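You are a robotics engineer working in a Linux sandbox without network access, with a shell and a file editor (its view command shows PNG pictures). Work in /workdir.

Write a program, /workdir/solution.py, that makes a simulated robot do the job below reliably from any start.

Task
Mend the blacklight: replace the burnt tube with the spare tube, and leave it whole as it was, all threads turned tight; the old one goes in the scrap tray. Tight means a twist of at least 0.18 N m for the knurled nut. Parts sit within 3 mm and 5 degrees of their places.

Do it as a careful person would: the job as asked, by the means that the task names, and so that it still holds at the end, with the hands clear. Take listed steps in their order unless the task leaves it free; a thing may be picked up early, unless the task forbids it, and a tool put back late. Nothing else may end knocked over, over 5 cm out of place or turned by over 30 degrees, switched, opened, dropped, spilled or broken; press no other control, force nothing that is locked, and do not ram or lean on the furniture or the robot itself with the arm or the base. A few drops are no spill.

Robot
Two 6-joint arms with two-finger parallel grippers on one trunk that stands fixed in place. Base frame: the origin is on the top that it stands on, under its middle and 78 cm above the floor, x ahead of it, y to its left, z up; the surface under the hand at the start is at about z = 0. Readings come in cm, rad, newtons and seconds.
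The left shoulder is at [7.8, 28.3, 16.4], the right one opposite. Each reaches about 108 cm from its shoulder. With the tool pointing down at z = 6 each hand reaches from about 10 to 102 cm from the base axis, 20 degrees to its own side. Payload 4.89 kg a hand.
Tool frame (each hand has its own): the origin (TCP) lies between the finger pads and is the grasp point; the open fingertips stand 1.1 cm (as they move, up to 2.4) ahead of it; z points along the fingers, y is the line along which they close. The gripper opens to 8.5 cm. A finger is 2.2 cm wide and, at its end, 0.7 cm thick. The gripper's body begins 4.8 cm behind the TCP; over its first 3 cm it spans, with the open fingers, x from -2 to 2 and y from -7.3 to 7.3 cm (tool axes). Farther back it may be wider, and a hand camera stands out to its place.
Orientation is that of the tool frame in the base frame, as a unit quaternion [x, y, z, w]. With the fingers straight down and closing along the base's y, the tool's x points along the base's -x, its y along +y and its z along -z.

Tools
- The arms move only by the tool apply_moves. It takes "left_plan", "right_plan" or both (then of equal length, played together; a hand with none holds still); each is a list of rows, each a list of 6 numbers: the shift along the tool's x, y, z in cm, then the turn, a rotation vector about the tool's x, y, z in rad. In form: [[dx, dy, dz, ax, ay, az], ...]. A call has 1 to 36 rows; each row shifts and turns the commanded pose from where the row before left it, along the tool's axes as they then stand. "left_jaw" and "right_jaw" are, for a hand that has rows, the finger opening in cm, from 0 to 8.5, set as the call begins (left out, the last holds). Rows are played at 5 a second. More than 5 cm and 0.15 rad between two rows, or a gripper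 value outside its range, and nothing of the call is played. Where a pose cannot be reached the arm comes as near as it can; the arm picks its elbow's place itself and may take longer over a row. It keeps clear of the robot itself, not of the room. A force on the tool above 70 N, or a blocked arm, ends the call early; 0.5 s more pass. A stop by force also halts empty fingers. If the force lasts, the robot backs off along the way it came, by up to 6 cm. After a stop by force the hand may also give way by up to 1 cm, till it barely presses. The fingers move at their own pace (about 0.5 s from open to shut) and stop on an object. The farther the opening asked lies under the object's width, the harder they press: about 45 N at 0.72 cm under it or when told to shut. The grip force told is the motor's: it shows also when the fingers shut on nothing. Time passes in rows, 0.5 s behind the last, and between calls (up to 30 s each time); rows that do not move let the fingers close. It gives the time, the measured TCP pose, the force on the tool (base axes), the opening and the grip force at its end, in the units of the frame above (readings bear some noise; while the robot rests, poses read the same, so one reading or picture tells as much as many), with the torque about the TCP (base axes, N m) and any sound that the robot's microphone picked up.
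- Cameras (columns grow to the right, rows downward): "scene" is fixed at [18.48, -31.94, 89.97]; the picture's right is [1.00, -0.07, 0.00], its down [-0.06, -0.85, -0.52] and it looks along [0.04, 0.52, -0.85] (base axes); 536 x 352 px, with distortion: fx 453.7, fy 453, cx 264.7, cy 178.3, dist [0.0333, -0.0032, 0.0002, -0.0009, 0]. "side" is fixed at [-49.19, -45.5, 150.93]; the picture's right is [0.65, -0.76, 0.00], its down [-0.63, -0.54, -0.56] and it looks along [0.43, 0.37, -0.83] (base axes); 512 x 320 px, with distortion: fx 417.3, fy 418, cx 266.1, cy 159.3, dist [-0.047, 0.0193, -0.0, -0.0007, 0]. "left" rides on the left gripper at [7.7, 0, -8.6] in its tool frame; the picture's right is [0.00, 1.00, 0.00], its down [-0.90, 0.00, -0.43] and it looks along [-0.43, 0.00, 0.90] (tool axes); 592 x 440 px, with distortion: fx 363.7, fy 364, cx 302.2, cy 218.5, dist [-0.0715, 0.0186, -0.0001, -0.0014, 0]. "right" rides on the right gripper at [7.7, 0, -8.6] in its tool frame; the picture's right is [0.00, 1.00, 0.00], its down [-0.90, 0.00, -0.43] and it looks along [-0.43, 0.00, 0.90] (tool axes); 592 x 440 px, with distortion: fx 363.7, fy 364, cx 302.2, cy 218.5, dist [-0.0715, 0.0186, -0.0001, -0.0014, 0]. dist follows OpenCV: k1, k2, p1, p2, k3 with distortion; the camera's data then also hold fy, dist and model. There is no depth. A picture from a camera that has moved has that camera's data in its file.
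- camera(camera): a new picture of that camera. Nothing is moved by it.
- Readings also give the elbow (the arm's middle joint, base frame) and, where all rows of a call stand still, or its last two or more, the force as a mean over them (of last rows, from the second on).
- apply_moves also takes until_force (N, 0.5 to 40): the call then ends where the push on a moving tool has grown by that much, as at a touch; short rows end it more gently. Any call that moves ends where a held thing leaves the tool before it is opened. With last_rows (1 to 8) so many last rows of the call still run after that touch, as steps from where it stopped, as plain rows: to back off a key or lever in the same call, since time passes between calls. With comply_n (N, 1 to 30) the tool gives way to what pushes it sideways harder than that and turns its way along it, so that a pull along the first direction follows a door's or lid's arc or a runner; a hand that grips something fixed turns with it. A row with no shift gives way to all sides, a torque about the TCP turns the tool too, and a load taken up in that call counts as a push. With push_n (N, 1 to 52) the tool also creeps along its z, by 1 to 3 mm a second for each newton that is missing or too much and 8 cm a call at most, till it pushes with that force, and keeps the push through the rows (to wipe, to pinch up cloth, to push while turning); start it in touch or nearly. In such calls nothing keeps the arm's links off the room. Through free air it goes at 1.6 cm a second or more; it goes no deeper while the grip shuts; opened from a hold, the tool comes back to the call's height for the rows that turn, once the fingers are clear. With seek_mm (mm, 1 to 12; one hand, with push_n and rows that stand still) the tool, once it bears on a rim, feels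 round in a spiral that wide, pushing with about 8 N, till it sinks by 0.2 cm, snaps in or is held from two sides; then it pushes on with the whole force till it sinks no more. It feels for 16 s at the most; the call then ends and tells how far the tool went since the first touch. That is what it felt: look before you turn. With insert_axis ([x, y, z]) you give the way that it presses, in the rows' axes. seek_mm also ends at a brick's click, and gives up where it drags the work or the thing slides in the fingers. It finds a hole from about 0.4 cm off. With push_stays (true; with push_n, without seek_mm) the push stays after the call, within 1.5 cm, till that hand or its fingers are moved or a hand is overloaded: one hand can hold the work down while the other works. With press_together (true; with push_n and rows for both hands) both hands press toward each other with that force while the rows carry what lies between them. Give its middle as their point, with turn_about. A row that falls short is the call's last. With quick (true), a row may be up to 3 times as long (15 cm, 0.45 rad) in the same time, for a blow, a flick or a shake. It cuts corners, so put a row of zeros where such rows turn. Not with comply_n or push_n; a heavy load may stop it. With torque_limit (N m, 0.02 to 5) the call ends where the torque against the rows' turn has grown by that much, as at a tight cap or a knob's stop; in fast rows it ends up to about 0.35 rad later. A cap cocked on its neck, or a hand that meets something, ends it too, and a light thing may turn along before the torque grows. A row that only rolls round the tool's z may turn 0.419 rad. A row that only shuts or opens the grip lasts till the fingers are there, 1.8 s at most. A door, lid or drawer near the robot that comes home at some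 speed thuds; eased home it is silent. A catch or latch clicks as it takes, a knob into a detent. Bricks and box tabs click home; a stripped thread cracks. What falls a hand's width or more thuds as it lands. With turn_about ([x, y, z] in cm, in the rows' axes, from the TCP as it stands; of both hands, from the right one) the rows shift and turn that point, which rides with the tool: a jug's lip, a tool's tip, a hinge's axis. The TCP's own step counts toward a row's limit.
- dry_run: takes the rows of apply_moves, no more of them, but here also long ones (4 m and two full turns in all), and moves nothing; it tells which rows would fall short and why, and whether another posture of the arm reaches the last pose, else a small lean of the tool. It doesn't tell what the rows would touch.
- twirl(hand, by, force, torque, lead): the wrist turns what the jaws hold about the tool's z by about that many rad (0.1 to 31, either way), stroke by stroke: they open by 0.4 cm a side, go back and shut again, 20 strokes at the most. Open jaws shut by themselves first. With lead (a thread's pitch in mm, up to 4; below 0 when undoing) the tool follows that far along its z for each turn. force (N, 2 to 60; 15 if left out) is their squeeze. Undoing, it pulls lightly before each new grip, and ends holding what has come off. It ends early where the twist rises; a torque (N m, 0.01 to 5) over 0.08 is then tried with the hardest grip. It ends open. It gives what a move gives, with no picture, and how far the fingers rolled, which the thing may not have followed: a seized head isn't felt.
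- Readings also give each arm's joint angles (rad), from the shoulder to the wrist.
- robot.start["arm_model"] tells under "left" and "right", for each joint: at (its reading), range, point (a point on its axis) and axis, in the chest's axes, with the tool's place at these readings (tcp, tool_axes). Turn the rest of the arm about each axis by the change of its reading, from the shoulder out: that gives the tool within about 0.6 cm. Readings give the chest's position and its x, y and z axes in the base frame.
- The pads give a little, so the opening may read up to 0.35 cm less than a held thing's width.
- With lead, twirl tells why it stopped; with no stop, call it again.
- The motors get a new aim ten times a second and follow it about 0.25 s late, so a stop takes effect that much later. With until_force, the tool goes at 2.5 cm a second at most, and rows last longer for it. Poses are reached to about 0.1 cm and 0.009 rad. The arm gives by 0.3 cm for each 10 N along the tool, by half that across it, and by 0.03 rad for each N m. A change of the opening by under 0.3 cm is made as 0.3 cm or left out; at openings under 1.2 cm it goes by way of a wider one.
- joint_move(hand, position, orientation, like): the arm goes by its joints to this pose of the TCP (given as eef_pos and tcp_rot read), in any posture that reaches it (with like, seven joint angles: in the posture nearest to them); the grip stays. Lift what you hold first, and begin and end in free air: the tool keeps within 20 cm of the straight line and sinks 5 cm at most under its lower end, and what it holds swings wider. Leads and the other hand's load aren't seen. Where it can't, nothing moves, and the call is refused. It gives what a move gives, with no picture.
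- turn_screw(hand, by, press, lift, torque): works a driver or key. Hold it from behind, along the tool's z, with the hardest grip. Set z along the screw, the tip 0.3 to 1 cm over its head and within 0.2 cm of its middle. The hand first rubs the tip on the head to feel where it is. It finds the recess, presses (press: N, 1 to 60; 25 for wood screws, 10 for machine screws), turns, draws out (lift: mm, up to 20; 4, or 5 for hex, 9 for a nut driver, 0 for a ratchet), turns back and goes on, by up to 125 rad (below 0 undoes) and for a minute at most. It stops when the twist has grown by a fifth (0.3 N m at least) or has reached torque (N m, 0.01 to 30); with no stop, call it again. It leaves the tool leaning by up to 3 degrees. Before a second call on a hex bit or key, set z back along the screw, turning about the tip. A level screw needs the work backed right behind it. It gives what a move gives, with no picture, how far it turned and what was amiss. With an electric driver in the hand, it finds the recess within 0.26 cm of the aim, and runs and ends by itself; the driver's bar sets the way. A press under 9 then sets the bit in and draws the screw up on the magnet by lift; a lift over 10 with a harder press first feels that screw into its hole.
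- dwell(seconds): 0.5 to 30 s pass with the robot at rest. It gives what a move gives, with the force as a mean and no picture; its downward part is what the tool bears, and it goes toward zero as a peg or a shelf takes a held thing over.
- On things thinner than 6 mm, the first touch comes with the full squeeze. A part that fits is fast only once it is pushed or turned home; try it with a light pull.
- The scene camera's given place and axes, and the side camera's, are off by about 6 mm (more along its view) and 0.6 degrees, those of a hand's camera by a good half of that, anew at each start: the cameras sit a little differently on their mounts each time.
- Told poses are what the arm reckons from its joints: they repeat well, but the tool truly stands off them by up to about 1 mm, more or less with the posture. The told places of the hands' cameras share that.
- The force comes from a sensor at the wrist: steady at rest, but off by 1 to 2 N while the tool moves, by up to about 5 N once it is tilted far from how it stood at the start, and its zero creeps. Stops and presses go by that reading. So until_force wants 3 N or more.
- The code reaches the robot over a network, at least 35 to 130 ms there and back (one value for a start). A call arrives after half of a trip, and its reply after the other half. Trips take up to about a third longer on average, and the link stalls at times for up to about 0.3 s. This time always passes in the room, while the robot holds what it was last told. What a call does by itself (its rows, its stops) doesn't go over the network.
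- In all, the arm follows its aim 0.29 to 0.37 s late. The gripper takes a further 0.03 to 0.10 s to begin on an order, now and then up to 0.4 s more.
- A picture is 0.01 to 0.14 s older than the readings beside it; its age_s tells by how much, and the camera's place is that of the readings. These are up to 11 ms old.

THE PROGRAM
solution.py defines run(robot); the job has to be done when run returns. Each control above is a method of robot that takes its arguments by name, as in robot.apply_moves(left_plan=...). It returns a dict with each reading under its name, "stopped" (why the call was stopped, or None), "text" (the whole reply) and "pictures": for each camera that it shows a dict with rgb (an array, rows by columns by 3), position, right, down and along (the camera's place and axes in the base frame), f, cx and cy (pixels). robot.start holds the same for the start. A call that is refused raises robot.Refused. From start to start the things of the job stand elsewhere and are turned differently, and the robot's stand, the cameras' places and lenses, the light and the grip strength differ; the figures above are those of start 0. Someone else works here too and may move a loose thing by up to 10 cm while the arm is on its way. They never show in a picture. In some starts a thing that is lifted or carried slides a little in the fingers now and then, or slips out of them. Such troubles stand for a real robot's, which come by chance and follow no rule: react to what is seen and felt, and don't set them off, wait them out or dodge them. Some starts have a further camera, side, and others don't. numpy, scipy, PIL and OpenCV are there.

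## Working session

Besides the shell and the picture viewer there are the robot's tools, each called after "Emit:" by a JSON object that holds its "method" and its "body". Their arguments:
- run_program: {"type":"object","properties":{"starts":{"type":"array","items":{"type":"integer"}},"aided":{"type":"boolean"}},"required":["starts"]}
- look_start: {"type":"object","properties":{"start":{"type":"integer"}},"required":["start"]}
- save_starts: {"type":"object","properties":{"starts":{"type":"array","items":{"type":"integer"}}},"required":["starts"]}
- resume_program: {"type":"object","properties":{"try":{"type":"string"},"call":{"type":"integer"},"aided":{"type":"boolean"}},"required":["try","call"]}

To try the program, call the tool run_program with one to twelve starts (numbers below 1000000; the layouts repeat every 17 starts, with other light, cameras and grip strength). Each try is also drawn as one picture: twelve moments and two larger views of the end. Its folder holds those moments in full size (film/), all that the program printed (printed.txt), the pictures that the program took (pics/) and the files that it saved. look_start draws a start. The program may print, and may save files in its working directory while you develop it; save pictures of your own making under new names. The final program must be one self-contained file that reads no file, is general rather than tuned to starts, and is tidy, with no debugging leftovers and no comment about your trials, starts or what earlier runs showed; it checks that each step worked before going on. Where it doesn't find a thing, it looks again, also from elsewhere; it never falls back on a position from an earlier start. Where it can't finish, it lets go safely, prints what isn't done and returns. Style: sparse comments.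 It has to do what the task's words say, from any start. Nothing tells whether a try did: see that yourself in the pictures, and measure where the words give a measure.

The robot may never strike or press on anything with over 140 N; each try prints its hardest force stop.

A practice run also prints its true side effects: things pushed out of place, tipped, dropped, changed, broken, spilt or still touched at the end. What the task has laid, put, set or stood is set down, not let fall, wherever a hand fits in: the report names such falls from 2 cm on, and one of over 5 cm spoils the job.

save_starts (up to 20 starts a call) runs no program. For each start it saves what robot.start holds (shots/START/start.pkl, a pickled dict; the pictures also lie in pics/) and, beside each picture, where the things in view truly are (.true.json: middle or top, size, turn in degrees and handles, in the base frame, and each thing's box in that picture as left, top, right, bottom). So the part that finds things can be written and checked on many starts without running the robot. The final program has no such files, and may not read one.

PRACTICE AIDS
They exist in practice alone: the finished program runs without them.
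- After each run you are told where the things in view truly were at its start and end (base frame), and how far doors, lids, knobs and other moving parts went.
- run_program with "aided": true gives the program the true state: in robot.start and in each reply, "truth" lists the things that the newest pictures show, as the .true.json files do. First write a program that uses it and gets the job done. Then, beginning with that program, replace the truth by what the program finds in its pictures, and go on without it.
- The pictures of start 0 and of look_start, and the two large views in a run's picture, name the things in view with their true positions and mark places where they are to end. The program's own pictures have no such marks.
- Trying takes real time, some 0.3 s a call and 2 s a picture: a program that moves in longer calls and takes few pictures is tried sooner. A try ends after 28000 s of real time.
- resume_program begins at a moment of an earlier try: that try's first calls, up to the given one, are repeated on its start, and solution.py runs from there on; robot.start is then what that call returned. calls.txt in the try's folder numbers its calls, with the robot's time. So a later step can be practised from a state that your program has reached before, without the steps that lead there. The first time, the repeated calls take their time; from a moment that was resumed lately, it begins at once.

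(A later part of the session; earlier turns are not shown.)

```bash
cd /workdir && cat src/e_bench.py
```

```text
# ---------------------------------------------------------------- what stands on the table

class Part:
    """A thing and where it was last seen; lost if it is known not to be there any more.

    mistaken are poses that came to nothing; awkward are those at which it could not be gripped plainly.
    """

    def __init__(self, shape, pose=None):
        self.shape, self.name, self.pose = shape, shape.name, pose
        self.lost = pose is None
        self.mistaken, self.awkward = [], []


def filled(solid, spacing):
    ticks = map(np.linspace, *solid, np.ceil((solid[1] - solid[0]) / spacing).astype(int) + 1)
    return np.stack(np.meshgrid(*ticks), -1).reshape(-1, 3)


def tool_points(opening):
    """Points of the fingers, the gripper's body, its camera and the wrist, in the tool frame."""
    tip, gap = fingertip(opening), opening / 2
    points = [filled(box(2.0, 6.5 + 0.17 * gap, (-8.5, -6.2)), 1.5), filled(box((5, 10), 2.5, (-10, -7)), 1.5),
              filled(box(4.0, 4.0, (-20, -8.5)), 4.0)]
    for side in (-1, 1):
        points.append(filled(box(1.1, sorted([side * gap, side * (gap + 0.7)]), (tip - 3.9, tip)), [1.1, 0.35, 1]))
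        points.append(filled(box(0.9, sorted([side * gap, side * (gap + 1.4)]), (tip - 4.5, tip - 0.6)), [2, 0.35, 1]))
        points.append(filled(box(1.7, sorted([side * gap, side * (gap + 3.1)]), (-4.8, tip - 4.3)), 1.2))
        points.append(filled(box(1.7, [side * (4.8 + 0.6 * gap)] * 2, (-5.5, -4.5)), 1.2))
    return np.vstack(points)


def tilt_of(pose):
    return float(np.arccos(np.clip(pose[2, 2], -1, 1)))


def apart(a, b):
    return norm(a[:3, 3] - b[:3, 3])


def angle_between(a, b):
    return norm(rotvec(a[:3, :3].T @ b[:3, :3]))


def covered(points, parts, margin):
    return np.any([np.all(abs(carry(inverse(part.pose), points)[..., :2]) < part.shape.size[:2] / 2 + margin, -1)
                   for part in parts], 0)


def guises(shape, pose):
    """The ways in which a thing that is about here may lie; a nut may also rest on its collar and its rim."""
    if shape not in NUTS:
        return [(shape, pose)]
    bottom = flat(*pose[:2, 3], pose[2, 3] - shape.height / 2, yaw_of(pose))
    ways = [(guise, bottom @ flat(0, 0, guise.height / 2, yaw)) for guise in NUTS for yaw in guise.yaws]
    return ways + [(guise, way @ frame(axes=turn([0, -0.75, 0]))) for guise, way in ways if guise is TIPPED_NUT]


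def best_of(matches, share=0.73):
    """The best match. An upturned nut has all the edges of an upright one, and its collar's rim shows only in part."""
    best = max(matches, key=lambda match: match.score)
    upturned = [match for match in matches if best.shape is NUT and match.shape is UPTURNED_NUT
                and apart(match.pose, best.pose) < 1 and match.edges > share * best.edges]
    return max(upturned, key=lambda match: match.edges, default=best)


def likely(match):
    """Where a thing is expected, clear edges make up for glare on its colours."""
    return match.good or match.edges > 0.7 and match.colour > 0.4 and match.shown > 0.12


def looks_right(view, match):
    """The burnt tube is blackened near its ends, and the spare is not."""
    if match.shape not in (*TUBES, DISTANT_SPARE):
        return True
    shades = []
    for xs in (np.linspace(4.3, 5.1, 5), np.linspace(1, 3, 5)):
        pixels = draw(view, match.pose, np.outer([*xs, *-xs], ray(0)))
        shades.append(view.pick(view.rgb.mean(2), pixels)[view.pick(view.clear, pixels) > 0])
    return all(map(len, shades)) and (np.median(shades[0]) < 0.7 * np.median(shades[1])) == (match.shape is BURNT)


class Bench:
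    """What is known of the things on the table. seats are their places in the lamp's frame."""

    def __init__(self, arm_bases):
        self.lamp, self.tray, self.leaflet = Part(lamp_shape()), Part(TRAY), Part(LEAFLET)
        self.burnt, self.spare = Part(BURNT), Part(SPARE)
        self.plates, self.nuts = [Part(shape) for shape in PLATES], [Part(NUT), Part(NUT)]
        self.parts = [self.lamp, self.tray, self.leaflet, self.burnt, self.spare, *self.plates, *self.nuts]
        self.seats = {self.burnt: frame(UP * TUBE_Z), self.spare: frame(UP * TUBE_Z)}
        z = HOUSING_TOP
        for plate in self.plates:
            self.seats[plate] = frame(UP * (z + plate.shape.top))
            z += plate.shape.height
        for nut, end in zip(self.nuts, (1, -1)):
            self.seats[nut] = frame([end * STUD_X, 0, z + NUT.top])
        self.mounted = {self.burnt, *self.plates, *self.nuts}
        self.pillars = [(base[:2], 11.5) for base in arm_bases] + [(np.zeros(2), 5.5)]
        self.overviews, self.vacated = [], []

    def seat(self, part):
        return self.lamp.pose @ self.seats[part]

    def others(self, part):
        return [other for other in self.parts if other is not part and not other.lost]

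    def tops_of_piles(self, part):
        """The loose plates but this one that have no other on them, the nearest to the lamp first."""
        loose = [plate for plate in self.plates if plate in self.others(part) and plate not in self.mounted]
        tops = [plate for plate in loose
                if not any(other.pose[2, 3] > plate.pose[2, 3] + 0.3 and covered(plate.pose[:3, 3], [other], 2.5)
                           for other in loose)]
        return sorted(tops, key=lambda plate: apart(plate.pose, self.lamp.pose))

    def lamp_as_built(self, loose_edges=False):
        plates = [plate.shape for plate in self.plates if plate in self.mounted]
        ends = [np.sign(self.seats[nut][0, 3]) for nut in self.nuts if nut in self.mounted]
        return lamp_shape(plates, ends, loose_edges)

    def place_lamp(self, pose):
        self.lamp.pose, self.lamp.lost = pose, False
        for part in self.mounted:
            part.pose, part.lost = self.seat(part), False

    def clearance(self, points, part=None):
        """The least distance of these points from the table and from all known things but this part."""
        least = points[:, 2].min()
        for other in self.others(part):
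            local = carry(inverse(other.pose), points[points[:, 2] < other.pose[2, 3] + other.shape.height + 4])
            for low, high in other.shape.bulk if len(local) else ():
                least = min(least, np.linalg.norm(np.maximum(np.maximum(low - local, local - high), 0), axis=1).min())
        return least

    def shows(self, part, points, eye):
        """Whether no other known thing hides these points of the part from the eye."""
        sights = [(other.shape.bulk, carry(inverse(other.pose), [eye, *points])) for other in self.others(part)]
        return all(in_sight(bulk, local[1:], local[0]).all() for bulk, local in sights)

    def clear_of_robot(self, points):
        """The robot's bases widen above the table, and the arm does not mind what it holds."""
        points = points[points[:, 2] > 2.5]
        return all(np.all(np.linalg.norm(points[:, :2] - axis, axis=1) > radius) for axis, radius in self.pillars)

    def sunk(self, part, pose):
        """How deep the part would stick in what is under it; below 0 if it would float."""
        points = carry(pose, filled(box(*(part.shape.size[:2] / 2 - 0.35), [-part.shape.height / 2] * 2), 0.35))
        ground = np.zeros(len(points))
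        for other in self.others(part):
            local = carry(inverse(other.pose), points)[:, :2]
            for low, high in other.shape.bulk:
                if norm((high - low)[:2]) > 1:
                    over = np.all((local > low[:2]) & (local < high[:2]), axis=1)
                    ground[over] = np.maximum(ground[over], other.pose[2, 3] + high[2])
        return (ground - points[:, 2]).max()

    def survey(self, view):
        """Takes in a picture of the table from high up."""
        self.overviews, self.vacated = self.overviews + [view], []
        leaflet, match = self.leaflet, None
        if not leaflet.lost:
            match = locate(view, LEAFLET, leaflet.pose, [0.4, 0.4, 0, 0, 0, 0.015])
        if not (match and match.good):
            match = max((locate(view, LEAFLET, self.lamp.pose @ frame([x, 25.5, 0]), [2.5, 1.6, 0, 0, 0, 0.08], 3000)
                         for x in range(-12, 13, 4)), key=lambda fit: fit.score)
        log("leaflet", match, leaflet)  # DEV
        if match.good and match.score > 0.29:
            leaflet.pose, leaflet.lost = match.pose, False

    def bare(self, points):
        """Where nothing unknown stands: the table shows bare there, or did before a known thing covered it."""
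        shown = [view.pick((view.colours["bare"] > 0.5) & (view.clear > 0), view.project(points * [1, 1, 0]))
                 for view in self.overviews]
        return shown[-1] | np.any(shown, 0) & covered(points, self.others(None) + self.vacated, 2.0)

    def free_spots(self, part, near, yaws, spacing, cell=0.4):
        """Level poses on bare table with room for the fingers, the nearest first."""
        xs, ys = np.arange(1, 45, cell), np.arange(-60, 60, cell)
        grid = np.stack(np.meshgrid(xs, ys, [0], indexing="ij"), -1)[:, :, 0]
        shape, spots = part.shape, []
        free = self.bare(grid) & ~covered(grid, self.others(part), 0.3)
        for axis, radius in self.pillars:
            free &= np.linalg.norm(grid[..., :2] - axis, axis=2) > radius + 0.5
        ticks = np.arange(-32, 33) * cell
        for rank, yaw in enumerate(yaws):
            along, across, _ = abs(np.stack(np.meshgrid(ticks, ticks, [0], indexing="ij"), -1)[:, :, 0]
                                   @ turn(UP * yaw)).transpose(2, 0, 1)
            footprint = (along < shape.size[0] / 2 + 0.6) & (across < shape.width / 2 + 0.6)
            footprint |= (along < min(4.5, shape.size[0] / 2 + 1.8)) & (across < shape.width / 2 + 1.6)
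            room = cv2.erode(np.uint8(free), np.uint8(footprint), borderValue=0)
            spots += [(norm(spot[:2] - near[:2]) + 1.5 * rank, *spot[:2], yaw) for spot in grid[room > 0]]
        chosen = []
        for _, x, y, yaw in sorted(spots):
            pose = flat(x, y, shape.height / 2, yaw)
            if all(apart(pose, other) > spacing for other in chosen):
                chosen.append(pose)
                yield pose

    def levels(self, part, spot, margin=0.5):
        """The heights of what the part may lie on near this spot."""
        tops = {0.0}
        for other in self.others(part):
            local = carry(inverse(other.pose), spot)
            if np.all(abs(local[:2]) < other.shape.size[:2] / 2 + margin) and tilt_of(other.pose) < 0.02:
                if other is self.lamp:
                    tops |= {BASE_TOP, HOUSING_TOP}
                elif other is self.tray:
                    tops |= {TRAY_FLOOR, TRAY.height}
                elif other in self.plates:
                    tops.add(round(other.pose[2, 3] + other.shape.top, 2))
        return sorted(tops)

    def fit(self, view, part, shape, pose):
        """The part's pose near this one: lying flat on something if that explains the picture."""
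        if shape is TRAY:
            return locate(view, shape, pose, [0.6, 0.6, 0, 0, 0, 0.07])
        turns = [0.05 * (shape in PLATES), 0.04, 0.07] if shape not in NUTS else [0, 0, 0.3 * (shape is TIPPED_NUT)]
        free = locate(view, shape, pose, [0.6, 0.6, 0.4, *turns])
        fits = [free]
        for z in np.add(self.levels(part, free.pose[:3, 3]), shape.height / 2):
            if abs(z - free.pose[2, 3]) < 0.8 and tilt_of(free.pose) < 0.15:
                level = flat(*free.pose[:2, 3], z, yaw_of(free.pose))
                match = locate(view, shape, level, [0.3, 0.3, 0, 0, 0, 0.2 * turns[2]], 600)
                fits.append(match._replace(score=match.score + 0.06))
        if fits[1:] and free.pose[2, 3] < shape.height / 2:
            del fits[0]
        return max(fits, key=lambda match: match.score)

    def track(self, view, part, anyhow=False):
        """Follows a thing that should be where it was, or lie anyhow there; False if it is not."""
        if part is self.lamp or part in self.mounted:
            spread = np.array([0.25, 0.25, 0, 0, 0, 0.01])
            for shape in (self.lamp_as_built(), FOOT):
                stayed, match = settle(view, shape, self.lamp.pose, spread), locate(view, shape, self.lamp.pose, spread)
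                match = stayed if stayed.good and stayed.edges > match.edges - 0.1 else match
                if match.good:
                    break
            log("lamp", match, self.lamp)  # DEV
            if match.good:
                self.place_lamp(match.pose)
            self.lamp.lost = not match.good
            return match.good
        ways = guises(part.shape, part.pose) if anyhow or part.shape is NUT else [(part.shape, part.pose)]
        match = best_of([self.fit(view, part, *way) for way in ways])
        log("track", match, part)  # DEV
        part.lost = not (likely(match) and looks_right(view, match))
        if not part.lost:
            part.shape, part.pose = match.shape, match.pose
        return not part.lost

    def refresh(self, view, mover):
        """Follows the loose things that a fallen or dragged part may have pushed; a pile moves as one."""
        view.hide(mover.pose, mover.shape.bulk)
        near = [part for part in self.others(mover) if part not in self.mounted and apart(part.pose, mover.pose) < 22]
        for part in (self.tray, self.burnt, self.spare):
            if part in near and apart(part.pose, mover.pose) < 14 and not self.track(view, part):
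                self.search(view, part)
                part.lost = False
        loose = [part for part in (*self.plates, *self.nuts) if part in near]
        while loose:
            top = max(loose, key=lambda part: part.pose[2, 3])
            pile = [part for part in loose if norm(part.pose[:2, 3] - top.pose[:2, 3]) < 1]
            match = locate(view, top.shape, top.pose, [1.2, 1.2, 0, 0, 0, 0.1 * (top in self.plates)], 2500)
            log("refresh", match, top)  # DEV
            change = match.pose @ inverse(top.pose) if match.good and match.shown > 0.3 else np.eye(4)
            for part in pile:
                part.pose = change @ part.pose
                loose.remove(part)

    def credit(self, view, part, match):
        """How far a match found by searching is to be believed; not at all below 0.3."""
        pose, eye = match.pose, view.camera[:3, 3]
        sight = np.array([eye, 2 * pose[:3, 3] - eye])
        for other in self.others(part):
            if other is self.leaflet or other.name == part.name:
                start, end = carry(inverse(other.pose), sight)
                if not in_sight(other.shape.bulk, end[None], start)[0]:
                    return 0.0
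        if not (match.good and match.shown > 0.7 and pose[0, 3] > -3 and looks_right(view, match)):
            return 0.0
        score = match.score - 0.1 * sum(apart(pose, other) < 1.5 for other in part.mistaken)
        if match.shape in NUTS:
            score -= 0.15 * np.clip(self.sunk(part, pose) - 0.6, 0, 1.5)
        if match.shape not in PLATES:
            return score * (part in (self.lamp, self.tray) or self.shows(part, [pose[:3, 3] + UP * 0.8], eye))
        eye = eye_in(view, pose)
        return (score - 0.15 * min(abs(self.sunk(part, pose)), 1.5)) * (eye[2] > 0.25 * norm(eye))

    def candidates(self, view, part):
        """Fits of the part wherever the picture suggests it."""
        eye = view.camera[:3, 3]
        centre, reach = (eye + 0.7 * eye[2] * view.camera[:3, 2]) * [1, 1, 0], min(0.85 * eye[2], 40)
        if part is self.lamp:
            return [locate(view, shape, pose, [0.6, 0.6, 0, 0, 0, 0.04]) for shape in (self.lamp_as_built(True), FOOT)
                    for pose in scan(view, shape, 0, centre, reach, 3)]
        fits, fallen = [], part.pose is not None and part is not self.tray
        for top in self.levels(part, part.pose[:3, 3], 3) if fallen else [0.0]:
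            if part is self.spare:
                fits += [locate(view, DISTANT_SPARE, pose, [0.5, 0.5, 0.1, 0, 0.03, 0.05], 500)
                         for pose in scan(view, DISTANT_SPARE, top + SPARE.height / 2, centre, reach, 8)]
            shape = NUT if part in self.nuts else part.shape
            if fallen or part is not self.spare:
                fits += [self.fit(view, part, *guise) for pose in scan(view, shape, top + shape.height / 2, centre, reach)
                         for guise in guises(shape, pose)]
        if fallen and part not in self.nuts:
            fits += [self.fit(view, part, part.shape, pose) for pose in self.landings(view, part)]
        return fits

    def search(self, view, part):
        """Looks for the part in the whole picture."""
        fits = [fit._replace(score=self.credit(view, part, fit)) for fit in self.candidates(view, part)]
        fits = [fit for fit in fits if fit.score > 0.3]
        if not fits:
            log("search failed", None, part)  # DEV
            return False
        best = best_of(fits)
        log("search", best, part)  # DEV
        heading = ray(-PI / 2) if part.pose is None else part.pose[:3, 0]
        pose = best.pose @ flat(0, 0, 0, PI * (best.pose[:3, 0] @ heading < 0))
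        if part is self.lamp:
            self.place_lamp(pose)
        elif part in self.nuts:
            part.shape, part.pose, part.lost = best.shape, best.pose, False
        else:
            part.pose, part.lost = pose, False
        return True

    def landings(self, view, part):
        """Poses in which a plate or a tube that fell may lean on something, or a plate stand on its edge."""
        (x, y, height), yaw = part.pose[:3, 3], yaw_of(part.pose)
        if part in self.plates:
            leans = [(z, [roll, 0, 0]) for z, roll in product((1.5, 3, 5.5, 7.5), (-1.4, -0.8, -0.25, 0.25, 0.8, 1.4))]
        else:
            leans = [(z, [0, pitch, 0]) for z, pitch in product((1.5, 3.0, 4.5), (-0.18, -0.06, 0.06, 0.18))]
        spread = [1.5, 1.8, 1.0, 0.2 * (part in self.plates), 0.12, 0.1]
        guesses = [(flat(x, y, z, yaw) @ frame(axes=turn(lean)), spread) for z, lean in leans if z < height + 1]
        for top, across in product(self.levels(part, [x, y, 0], 3), (-4, -2, 0, 2, 4) if part in self.plates else ()):
            pose = flat(x, y, top + part.shape.width / 2, yaw) @ frame([0, across, 0])
            facing = turn([-np.sign(eye_in(view, pose)[1]) * PI / 2, 0, 0])
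            guesses.append((pose @ frame(axes=facing), [1.5, 0.3, 1.2, 0.1, 0.1, 0.02]))
        fits = [locate(view, part.shape, *guess, 2500) for guess in guesses]
        return [fit.pose for fit in sorted(fits, key=lambda fit: -self.credit(view, part, fit._replace(good=True)))[:4]]
```

```bash
cd /workdir && cat src/f_hands.py
```

```text
# ---------------------------------------------------------------- taking and putting

    """A part slipped or something has moved: the step has to be begun anew."""


Grasp = namedtuple("Grasp", "cost tool hold opening width")
OPEN, RAIL_OPENING, SQUEEZE, CAMERA = 8.5, 1.05, 0.3, (7.7, 0, -8.6)
LEVELS = (4.0, 8.7, 9.7, 12.0, 19.0)  # heights at which a load may be carried


def openings(shape):
    if shape in PLATES:
        return shape.width + 1.0, shape.width + 0.5
    return (3.7, 3.1) if shape in NUTS else (3.4, 2.4, 1.9)


def twins(shape):
    """The turns that leave a shape the same, each with how far it leans the hand sideways."""
    if shape in (NUT, UPTURNED_NUT):
        return [(flat(0, 0, 0, yaw), 0.0) for yaw in np.arange(20) * PI / 10]
    leans = (0.0,) if shape in PLATES else (0.0, -0.13, 0.13, -0.26, 0.26, -0.38, 0.38)
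    return [(flat(0, 0, 0, yaw) @ frame(axes=turn([lean, 0, 0])), abs(lean)) for yaw in (0, PI) for lean in leans]


def best_along(shape):
    """A plate is held off its middle, so that the camera looks past its end."""
    return 3.0 if shape in PLATES else 0.0


def is_plain(shape, hold):
    """Whether a thing sits in the fingers as it must for fitting."""
    grip = inverse(hold)
    slack = 0.2 if shape in NUTS else 2.5 if shape in PLATES else 1.3
    return (abs(grip[0, 3] - best_along(shape)) < slack and tilt_of(grip) > PI - 0.13
            and grip[2, 3] < fingertip(shape.width) + 0.25)


def unease(tool):
    """Low for a hand that has its camera to the right and does not hang over what stands behind the work."""
    ahead = tool[:3, :3] @ np.array([[10, 0, -7], [0, 6, -4.8], [0, -6, -4.8], [0, 0, -25]]).T
    return 0.1 * abs(wrap(yaw_of(tool) + PI / 2)) + 0.12 * max(0, (ahead[0] - 0.7 * ahead[2]).max() - 2.7)


def alike(a, b):
    return apart(a, b) < 0.6 and norm(a[:3, :3] - b[:3, :3]) < 0.05


def pinches(shape, pose):
    """Ways to grip a plate by an end, with one finger in its window; only a finger's corner holds in the pane's."""
    width = PLATE_END - shape.window
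    floor, leans = (0.1, [0.3, 0.6, 0.9]) if shape is PANE else (0.25 - shape.top, [0, 0.3, 0.6, 0.9])
    for end, side, lean in product((0, PI), (-1, 1), {*leans, *np.negative(leans)}):
        tips = frame([PLATE_END - width / 2, 0, floor + 1.1 * abs(np.sin(lean))], turn([lean, 0, 0]))
        grip = flat(0, 0, 0, end) @ tips @ down(0, 0, fingertip(width), side * PI / 2)
        tool = pose @ grip
        cost = 3 + 3 * abs(lean) + unease(tool) - 2 * pose[:2, 2] @ tool[:2, 0]
        yield Grasp(cost, tool, inverse(grip), width + 0.7, width)


def rail_grips(shape, pose):
    """Ways to grip a plate that stands on its edge, by its upper rail."""
    upright = frame(axes=turn([-np.sign(pose[2, 1]) * PI / 2, 0, 0]))
    for along, yaw, depth, opening in product((0, 3, -3), (0, PI), (1.8, 1.0), (2.8, 1.9)):
        grip = upright @ down(along, 0, shape.width / 2 - depth + fingertip(shape.height), yaw)
        cost = 5 - depth - 0.5 * opening + 0.2 * abs(along) + unease(pose @ grip)
        yield Grasp(cost, pose @ grip, inverse(grip), opening, shape.height)


def grasps(shape, pose):
    """Ways to grip a thing, the plainest first. A nut that is to be turned over is taken with the camera low."""
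    alongs = (0.0, 0.5, -0.5) if shape in NUTS else (0.0, 1.5, -1.5, 3.0, -3.0, 4.5, -4.5, 6.0, -6.0)
    raises = (0.0, 0.25, 0.7) if shape in NUTS else (0.0, 0.25)
    best_pitch = 0.6 * (shape in (TIPPED_NUT, UPTURNED_NUT))
    found = list(pinches(shape, pose)) if shape in PLATES else []
    if shape in PLATES and abs(pose[2, 1]) > 0.85:
        found += rail_grips(shape, pose)
    for (twin, lean), along, pitch, (rank, opening), raised in product(twins(shape), alongs, np.arange(-3, 4) * 0.3,
                                                                       enumerate(openings(shape)), raises):
        if raised and (lean or pitch):
            continue
        grip = frame([along, 0, 0], turn([0, pitch, 0])) @ down(0, 0, 0, 0)
        tips = corners(box(1.1, opening / 2 + 0.7, [fingertip(shape.width)] * 2))
        margin = 0.1 if lean else 0.25 + max(raised, 0.6 * min(abs(pose[2, 1]), 0.3) * (shape in PLATES))
        depth = (margin - shape.height / 2 - carry(twin @ grip, tips)[:, 2].min()) / -(twin @ grip)[2, 2]
        if depth < fingertip(shape.width) + (-0.2 if shape is TIPPED_NUT else 0.9 * abs(pitch) - 0.12):
            grip = grip @ frame(-UP * depth)
            tool = pose @ twin @ grip
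            cost = (1.5 if shape in NUTS else 0.2) * abs(along - best_along(shape)) + 0.2 * rank + unease(tool)
            cost += 1.6 * abs(pitch - best_pitch) + 3 * lean + min(6 * raised, 2)
            if twin[0, 0] < 0 and shape in (TIPPED_NUT, *PLATES):
                cost += 1.5
                grip = flat(0, 0, 0, PI * (shape is TIPPED_NUT)) @ grip
            cost += 2.2 * (shape in PLATES and not is_plain(shape, inverse(grip)))
            found.append(Grasp(cost, tool, inverse(grip), opening, shape.width))
    return sorted(found, key=lambda grasp: grasp.cost)


class Hand(Arm):
    """An arm with its camera and its load; hold is the load's pose in the frame of the aim."""

    def __init__(self, robot, name):
        super().__init__(robot, name)
        self.mount, self.load, self.hold = np.eye(4), None, None

    @property
    def pressing(self):
        return self.reading("finger_force") > 5

    @property
    def pinching(self):
        return self.load.shape in PLATES and self.opening < self.load.shape.width - 0.6

    def releases(self):
        """Openings that let the load go, the widest first."""
        return (self.opening + 0.8,) if self.pinching else openings(self.load.shape)

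    def turns(self):
        """How the load may be turned for setting down. A pinched plate may be set on an edge, to topple flat."""
        shape, ways = self.load.shape, []
        if not self.pinching:
            return twins(shape)
        rolls = (1.1,) if self.opening < RAIL_OPENING else (0.0, 0.3, 0.6, 0.9)
        for (twin, _), roll in product(twins(shape), {*rolls, *np.negative(rolls)}):
            edge = np.array([0, np.sign(roll) * shape.width / 2, shape.top])
            ways.append((twin @ frame([0, np.clip(roll, -0.6, 0.6), 0] - edge, turn([roll, 0, 0])) @ frame(edge), 0.0))
        return ways

    def look(self):
        view = View(self.robot.camera(camera=self.name)["pictures"][self.name], self.mount)
        view.hide(self.pose, fingers(self.opening))
        return view

    def play(self, poses, jaw=None, **options):
        done = super().play(poses, jaw, **options)
        log_move(self, done)  # DEV
        if self.load:
            self.load.pose = self.aim @ self.hold
            if not self.pressing:
                self.load.lost, self.load = True, None
                log("SLIP")  # DEV
                raise Again
        return done

    def points(self):
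        """Points of the tool and of its load, in the tool frame."""
        load = np.zeros((0, 3))
        if self.load:
            load = carry(self.hold, filled(box(*self.load.shape.size / 2), 1.0))
        return tool_points(self.opening), load

    def raised(self, pose, level):
        """The pose, high enough for the tool and its load to be above this level."""
        return shifted(pose, UP * max(0, level - carry(pose, np.vstack(self.points()))[:, 2].min()))

    def measure_hold(self, view):
        """Finds how the load sits in the fingers; False if it does not show."""
        shape, pose = self.load.shape, self.aim @ self.hold
        spread = np.array([0.1, 0.07, 0.4, 0, 0.01, 0] if shape in NUTS else [0.4, 0.08, 0.35, 0.01, 0.04, 0.008])
        if self.pinching:
            spread = np.array([0.1, 0.3, 0.3, 0.04, 0.03, 0.01])
        match = best_of([locate(view, guise, pose, spread)
                         for guise in ((NUT, UPTURNED_NUT) if shape in (NUT, UPTURNED_NUT) else (shape,))], 0.84)
        if not self.pinching and not (match.good and match.edges > (0.7 if shape in PLATES else 0.62)):
            slides = product((-0.6, 0, 0.6), np.arange(-3, 4) / 4) if shape in NUTS else product(range(-7, 8, 2), [0])
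            best = best_of([locate(view, match.shape, pose @ frame([slide, 0, 0], turn([0, pitch, 0])),
                                   spread * [2.5, 1, 1.5, 1, 4, 1]) for slide, pitch in slides])
            match = best if best.good and best.score > match.score + 0.08 else match
        fair = match.edges > 0.7 * shape.least[0] and match.colour > 0.8 * shape.least[1]
        match = match._replace(good=fair or likely(match))
        log("hold", match, self.load, inverse(self.aim) @ match.pose)  # DEV
        if match.good:
            self.load.shape, self.load.pose, self.hold = match.shape, match.pose, inverse(self.aim) @ match.pose
        return match.good


class Worker:
    """Finds, takes, carries and sets down parts. The right hand works; the left one fetches."""

    def __init__(self, robot):
        self.right, self.left = Hand(robot, "right"), Hand(robot, "left")
        self.hand = self.right
        self.bench = Bench([self.right.base, self.left.base])

    def use(self, hand):
        if hand is not self.hand:
            self.hand.park()
            self.hand = hand
            hand.come_to(down(28, 22, 40, 0) if hand is self.left else down(25, 0, 42, 0))

    def is_clear(self, poses):
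        tool, load = self.hand.points()
        points = np.vstack([tool, load])
        return all(self.bench.clearance(np.vstack([carry(pose, points), self.hand.wrist_points(pose)]),
                                        self.hand.load) > 0.7
                   and self.bench.clear_of_robot(carry(pose, load)) for pose in poses)

    def reaches(self, hand, pose):
        return hand.within_reach(pose) and self.bench.clearance(hand.wrist_points(pose)) > 1

    def route(self, goal, *beyond):
        """Waypoints to a pose above the goal that pass over everything, if the arm can go on from there."""
        hand = self.hand
        if not all(self.reaches(hand, pose) for pose in (goal, *beyond)):
            return None
        refused = 0
        for level, detour in product(LEVELS if hand.load else (11.5,), (False, True)):
            start, end = hand.raised(hand.aim, level), hand.raised(goal, level)
            ways = [start, end]
            if detour:
                middle = (start[:3, 3] + end[:3, 3]) / 2
                middle[0] = max(middle[0], 22)
                ways[1:1] = frame(middle, start[:3, :3]), frame(middle, end[:3, :3])
            poses = [pose for a, b in zip(ways, ways[1:]) for pose in hand.line(a, b, 1.5)]
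            if refused < 2 and self.is_clear([start, *poses]):
                if hand.can_go(*ways, goal, *beyond):
                    return ways
                refused += 1
        return None

    def travel(self, goal, jaw=None):
        ways = self.route(goal)
        return bool(ways) and self.hand.go(*ways, goal, jaw=jaw)

    def viewpoints(self, part):
        """Poses from which to look for a part: over its last place, then over the whole table."""
        if part.pose is not None and part is not self.bench.lamp:
            x, y, _ = part.pose[:3, 3]
            for hand, (shift, z), side in product((self.right, self.left), ((1, 26), (7, 26), (1, 33)), (1, -1)):
                pose = down(np.clip(x + side * shift, 14, 30), y, z, PI * (side < 0))
                if hand is self.right or y > 25:
                    yield hand, pose
        y = 0 if self.bench.lamp.pose is None else self.bench.lamp.pose[1, 3]
        for y in (y, 24, -20, 10, -8):
            yield self.right, down(26, y, 41, 0)
        for x, y, yaw in ((24, -8, PI), (24, 16, PI), (28, -34, -PI / 2)):
            yield self.right, down(x, y, 36, yaw)
        for x, y, yaw in ((30, 28, 0), (30, 46, 0), (28, 62, 0), (30, 40, PI)):
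            yield self.left, down(x, y, 36, yaw)

    def find(self, part):
        """Looks for the part till it is found; gives the picture that shows it."""
        for _ in range(2):
            for hand, pose in self.viewpoints(part):
                if hand.within_reach(pose) and (hand is self.hand or not self.hand.load):
                    self.use(hand)
                    if self.travel(pose, None if hand.load else OPEN):
                        view = hand.look()
                        if hand.load:
                            view.hide(hand.load.pose, [box(*hand.load.shape.size / 2)])
                        if self.bench.search(view, part):
                            return view
            part.mistaken = []
        raise Trouble(f"the {part.name} was not found")

    def look_over(self):
        """Takes a picture of the table round the lamp from high up."""
        self.use(self.right)
        if self.bench.lamp.lost:
            self.find(self.bench.lamp)
        x, y, _ = self.bench.lamp.pose[:3, 3]
        if not any(self.travel(down(x + 9, share * y, 40, 0), OPEN) for share in (1, 0.7, 0.3)):
            raise Trouble("the table cannot be looked over")
        view = self.right.look()
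        self.bench.survey(view)
        return view

    def has_room(self, part, tool, opening):
        """Whether the fingers can get to this pose and shut on the part."""
        points, shut = tool_points(opening), tool_points(min(opening, part.shape.width))
        return all(self.bench.clearance(carry(tool, swept), part) > 0.05
                   for swept in (points, points - 2 * UP, points - 4 * UP, shut))

    def plan_grasp(self, part, failed):
        """The first grasp that has room and that an arm reaches, with the way there."""
        fetch = 0 if part.pose[1, 3] > 20 else 2
        options = [(grasp.cost // 1.3 + extra, hand, grasp) for grasp in grasps(part.shape, part.pose)
                   for hand, extra in ((self.right, 0), (self.left, fetch + 0.5))]
        ruled_out = {hand: [grasp.tool for grasp in failed] for hand in (self.right, self.left)}
        top = carry(part.pose, corners(box(*0.35 * part.shape.size[:2], [part.shape.height / 2] * 2)))
        for _, hand, grasp in sorted(options, key=lambda option: option[0]):
            if (self.reaches(hand, grasp.tool) and not any(alike(grasp.tool, tool) for tool in ruled_out[hand])
                    and self.has_room(part, grasp.tool, grasp.opening)):
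                hover = grasp.tool @ frame(-UP * 7)
                hover = hover if tilt_of(grasp.tool) < PI - 0.1 else at_height(hover, max(14, hover[2, 3]))
                tracked = part.shape not in TUBES and grasp.width > RAIL_OPENING
                if tracked and not self.bench.shows(part, top, carry(hover, CAMERA)):
                    continue
                self.use(hand)
                ways = self.route(hover, grasp.tool)
                if ways:
                    return grasp, [*ways, hover]
                ruled_out[hand].append(grasp.tool)
        return None, None

    def take(self, part):
        """Ends with the part in a hand, lifted off its place."""
        bench, failed = self.bench, []
        for _ in range(12):
            if part in bench.mounted and bench.lamp.lost:
                self.find(bench.lamp)
            if part.lost:
                bench.refresh(self.find(part), part)
            shape, planned = part.shape, part.pose
            grasp, ways = self.plan_grasp(part, failed)
            hand = self.hand
            if not grasp:
                log("NO GRASP", None, part)  # DEV
                self.work_free(part)
                failed = []
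                continue
            log("grasp", None, part, None, hand.name, grasp.cost, grasp.opening, grasp.hold[:3, 3])  # DEV
            if not hand.go(*ways, jaw=grasp.opening):
                failed.append(grasp)
                hand.go(hand.raised(hand.aim, 20))
                self.look_over()
            elif grasp.width > RAIL_OPENING and not bench.track(hand.look(), part):  # a standing plate is edge-on here
                part.mistaken.append(planned)
                failed.append(grasp)
            elif part.shape is shape and apart(planned, part.pose) < 1.5 and angle_between(planned, part.pose) < 0.15:
                tool = part.pose @ inverse(planned) @ grasp.tool
                if not any(self.has_room(part, tool, grasp.opening - slack) for slack in (0, 0.2)):
                    continue
                hand.go(tool @ inverse(grasp.tool) @ hand.aim, tool @ frame(-UP * 3))
                hand.touch(tool, 5, 0.4)
                if apart(hand.aim, tool) < (0.3 if grasp.width == shape.width else 0.6):
                    hand.grip(grasp.width - SQUEEZE)
                    if hand.pressing and abs(hand.opening - grasp.width) < 0.3:
                        bench.vacated.append(Part(shape, part.pose))
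                        if not is_plain(shape, grasp.hold):
                            part.awkward.append(part.pose)
                        hand.load, hand.hold, part.mistaken = part, inverse(hand.aim) @ tool @ grasp.hold, []
                        return self.lift()
                    hand.grip(grasp.opening)
                log("MISSED", None, part)  # DEV
                failed.append(grasp)
                hand.go(ways[-1])
                if not bench.track(hand.look(), part):
                    part.mistaken.append(planned)
        raise Trouble(f"the {part.name} could not be gripped")

    def way_out(self, part):
        """The shift that draws a steep plate off what it leans on, or a hemmed-in thing into the open."""
        bench, pose, shape = self.bench, part.pose, part.shape
        slope = np.arcsin(pose[2, 1])
        if shape in PLATES and abs(slope) > 0.4:
            return -np.sign(slope) * ray(yaw_of(pose) + PI / 2) * (shape.width * (1 - np.cos(slope)) / 2 + 1.2)
        area = carry(pose, filled(box(*shape.size[:2] / 2 + 1, 0), 0.5))

        def crowding(shift):
            points = area + np.outer([0.4, 0.7, 1], shift)[:, None]
            return np.mean(covered(points, bench.others(part), 0) | ~bench.bare(points))

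        return min((3 * ray(k * PI / 4) for k in range(8)), key=crowding)

    def work_free(self, part):
        """For a part that offers no grip: drags it with the shut fingers, or has it looked for again."""
        bench, hand, planned = self.bench, self.right, part.pose
        if part in bench.mounted:
            bench.lamp.lost = True
            return
        self.look_over()
        shift, part.lost = self.way_out(part), True
        top = min(part.shape.height / (abs(planned[2, 2]) + 0.01), part.shape.width) / 2
        for yaw in yaw_of(planned) + np.array([1, 3, 0, 2]) * PI / 2:
            tool = down(*planned[:3, 3] + UP * (top + fingertip(0) + 0.1), yaw)
            if self.has_room(part, tool, 0) and self.route(at_height(tool, 16), tool, shifted(tool, shift)):
                self.travel(at_height(tool, 16), OPEN)
                standing = part.shape in PLATES and abs(planned[2, 1]) > 0.95
                if standing or bench.track(hand.look(), part) and apart(planned, part.pose) < 1.5:
                    self.drag(part, shifted(tool, part.pose[:3, 3] - planned[:3, 3]), shift)
                return
        part.mistaken.append(planned)

    def drag(self, part, tool, shift):
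        hand = self.hand
        log("DRAG", None, part, None, shift)  # DEV
        hand.go(at_height(tool, hand.aim[2, 3]), shifted(tool, UP * 3), jaw=0)
        hand.touch(shifted(tool, -UP * 1.5), 3, 0.3)
        hand.play(hand.path([shifted(hand.aim, shift)], norm(shift) / 30), push_n=7)
        hand.aim = down(*hand.pose[:3, 3], yaw_of(hand.aim))
        hand.go(at_height(hand.aim, 16))
        part.pose, part.lost = shifted(part.pose, shift), True
        self.bench.refresh(self.find(part), part)

    def lift(self):
        hand, bench = self.hand, self.bench
        part, (_, load) = hand.load, hand.points()
        if part in bench.mounted:
            bench.mounted.remove(part)
            if hand.touch(shifted(hand.aim, UP * 0.8), 25, 0.12 if part.shape not in PLATES else 0.4):
                raise Trouble(f"the {part.name} does not come off")
        axis = min(bench.pillars, key=lambda pillar: norm(hand.aim[:2, 3] - pillar[0]))[0]
        away = np.append(part.pose[:2, 3] - axis, 0) / norm(part.pose[:2, 3] - axis)
        for distance in range(9):
            if bench.clear_of_robot(carry(shifted(hand.aim, away * distance + UP * 5), load)):
                break
        if distance:
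            hand.go(shifted(hand.aim, UP * 0.5), step=0.8)
            hand.touch(shifted(hand.aim, away * (distance + 0.5)), 3, 0.4)
        level = next((level for level in LEVELS
                      if level > part.pose[2, 3] and self.is_clear([hand.raised(hand.aim, level)])), 12.0)
        hand.go(hand.raised(hand.aim, level), step=2.5)
        return hand.measure_hold(hand.look())

    def plan_placing(self, goal, turns=None):
        """How to turn the load so that the hand has room at the goal, its opening there, and the way."""
        hand, shape = self.hand, self.hand.load.shape

        def cost(option):
            tool = goal @ option[0] @ inverse(hand.hold)
            backwards = shape in PLATES and (goal @ option[0])[:3, 0] @ self.bench.lamp.pose[:3, 0] < -0.1
            roll = hand.posture(tool)[1] - hand.posture(hand.aim)[1]
            return 3 * tilt_of(option[0]) + 2 * backwards + unease(tool) + 0.05 * abs(roll)

        for twin, lean in sorted(turns or hand.turns(), key=cost):
            tool = goal @ twin @ inverse(hand.hold)
            for opening in hand.releases()[bool(lean):]:
                points = carry(tool, tool_points(opening))
                rise = max(0.2 + 1.5 * lean, np.clip(0.1 - points[:, 2].min(), 0, 0.9))
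                if self.bench.clearance(points + UP * rise, hand.load) > 0.05:
                    ways = self.route(tool)
                    if ways:
                        return twin, lean, opening, ways
                    break
        return None

    def line_up(self, base, seat, gap, tolerance):
        """Brings the load to this gap over its seat on the base, measuring both in the same pictures."""
        hand = self.hand
        ends = corners(box(*hand.load.shape.size / 2))
        for attempt in range(5):
            view = hand.look()
            if not hand.measure_hold(view) and tolerance < 0.2:
                return False
            view.hide(hand.load.pose, hand.load.shape.bulk)
            if base in self.bench.parts and not self.bench.track(view, base):
                return False
            wanted = shifted(base.pose @ seat, UP * gap)
            miss = carry(wanted, ends) - carry(hand.load.pose, ends)
            if np.linalg.norm(miss * [1, 1, 0.3], axis=1).max() < tolerance * (1 + attempt / 3):
                break
            tool = wanted @ inverse(hand.hold)
            if not hand.go(at_height(tool, max(tool[2, 3], hand.aim[2, 3])), tool, step=2.5):
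                return False
            if tolerance >= 0.2:
                break
        return True

    def let_go(self, opening, rise=0.0):
        hand = self.hand
        if rise:
            hand.go(shifted(hand.aim, UP * rise), settle=0)
        hand.load.lost, hand.load = False, None
        hand.grip(opening)
        back = hand.aim @ frame(-UP * 3)
        hand.go(back, at_height(back, max(14, back[2, 3] + 4)), step=2.5)

    def lay(self, base, seat, turns=None):
        """Sets the load down at a seat on the base. None if the hand cannot get there."""
        hand, part = self.hand, self.hand.load
        plan = self.plan_placing(base.pose @ seat, turns)
        if not plan:
            return None
        twin, lean, opening, ways = plan
        if not (hand.go(*ways) and self.line_up(base, seat @ twin, 1.2, 0.3)):
            return False
        hand.touch(shifted(hand.aim, -UP * (part.pose[2, 3] - part.shape.height / 2 + 0.4)))
        self.let_go(opening, 1.2 * lean)
        part.pose = base.pose @ seat @ flat(0, 0, 0, yaw_of(twin))
        return self.bench.track(hand.look(), part, True) and apart(part.pose, base.pose @ seat) < 3

    def lay_aside(self, near, yaws, fit, turns=None, piles=()):
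        """Sets the load down on one of the piles or on a free spot of the table, if it can be where that is fit."""
        part = self.hand.load
        for wanted in (fit, None):
            spots = chain(piles, self.bench.free_spots(part, near, yaws, 3.0 if turns else 1.5))
            for spot in islice((spot for spot in spots if not wanted or wanted(spot)), 40):
                laid = self.lay(Part(part.shape, spot), np.eye(4), turns)
                if laid is not None:
                    return laid
        raise Trouble(f"there is no room to set the {part.name} down")
```

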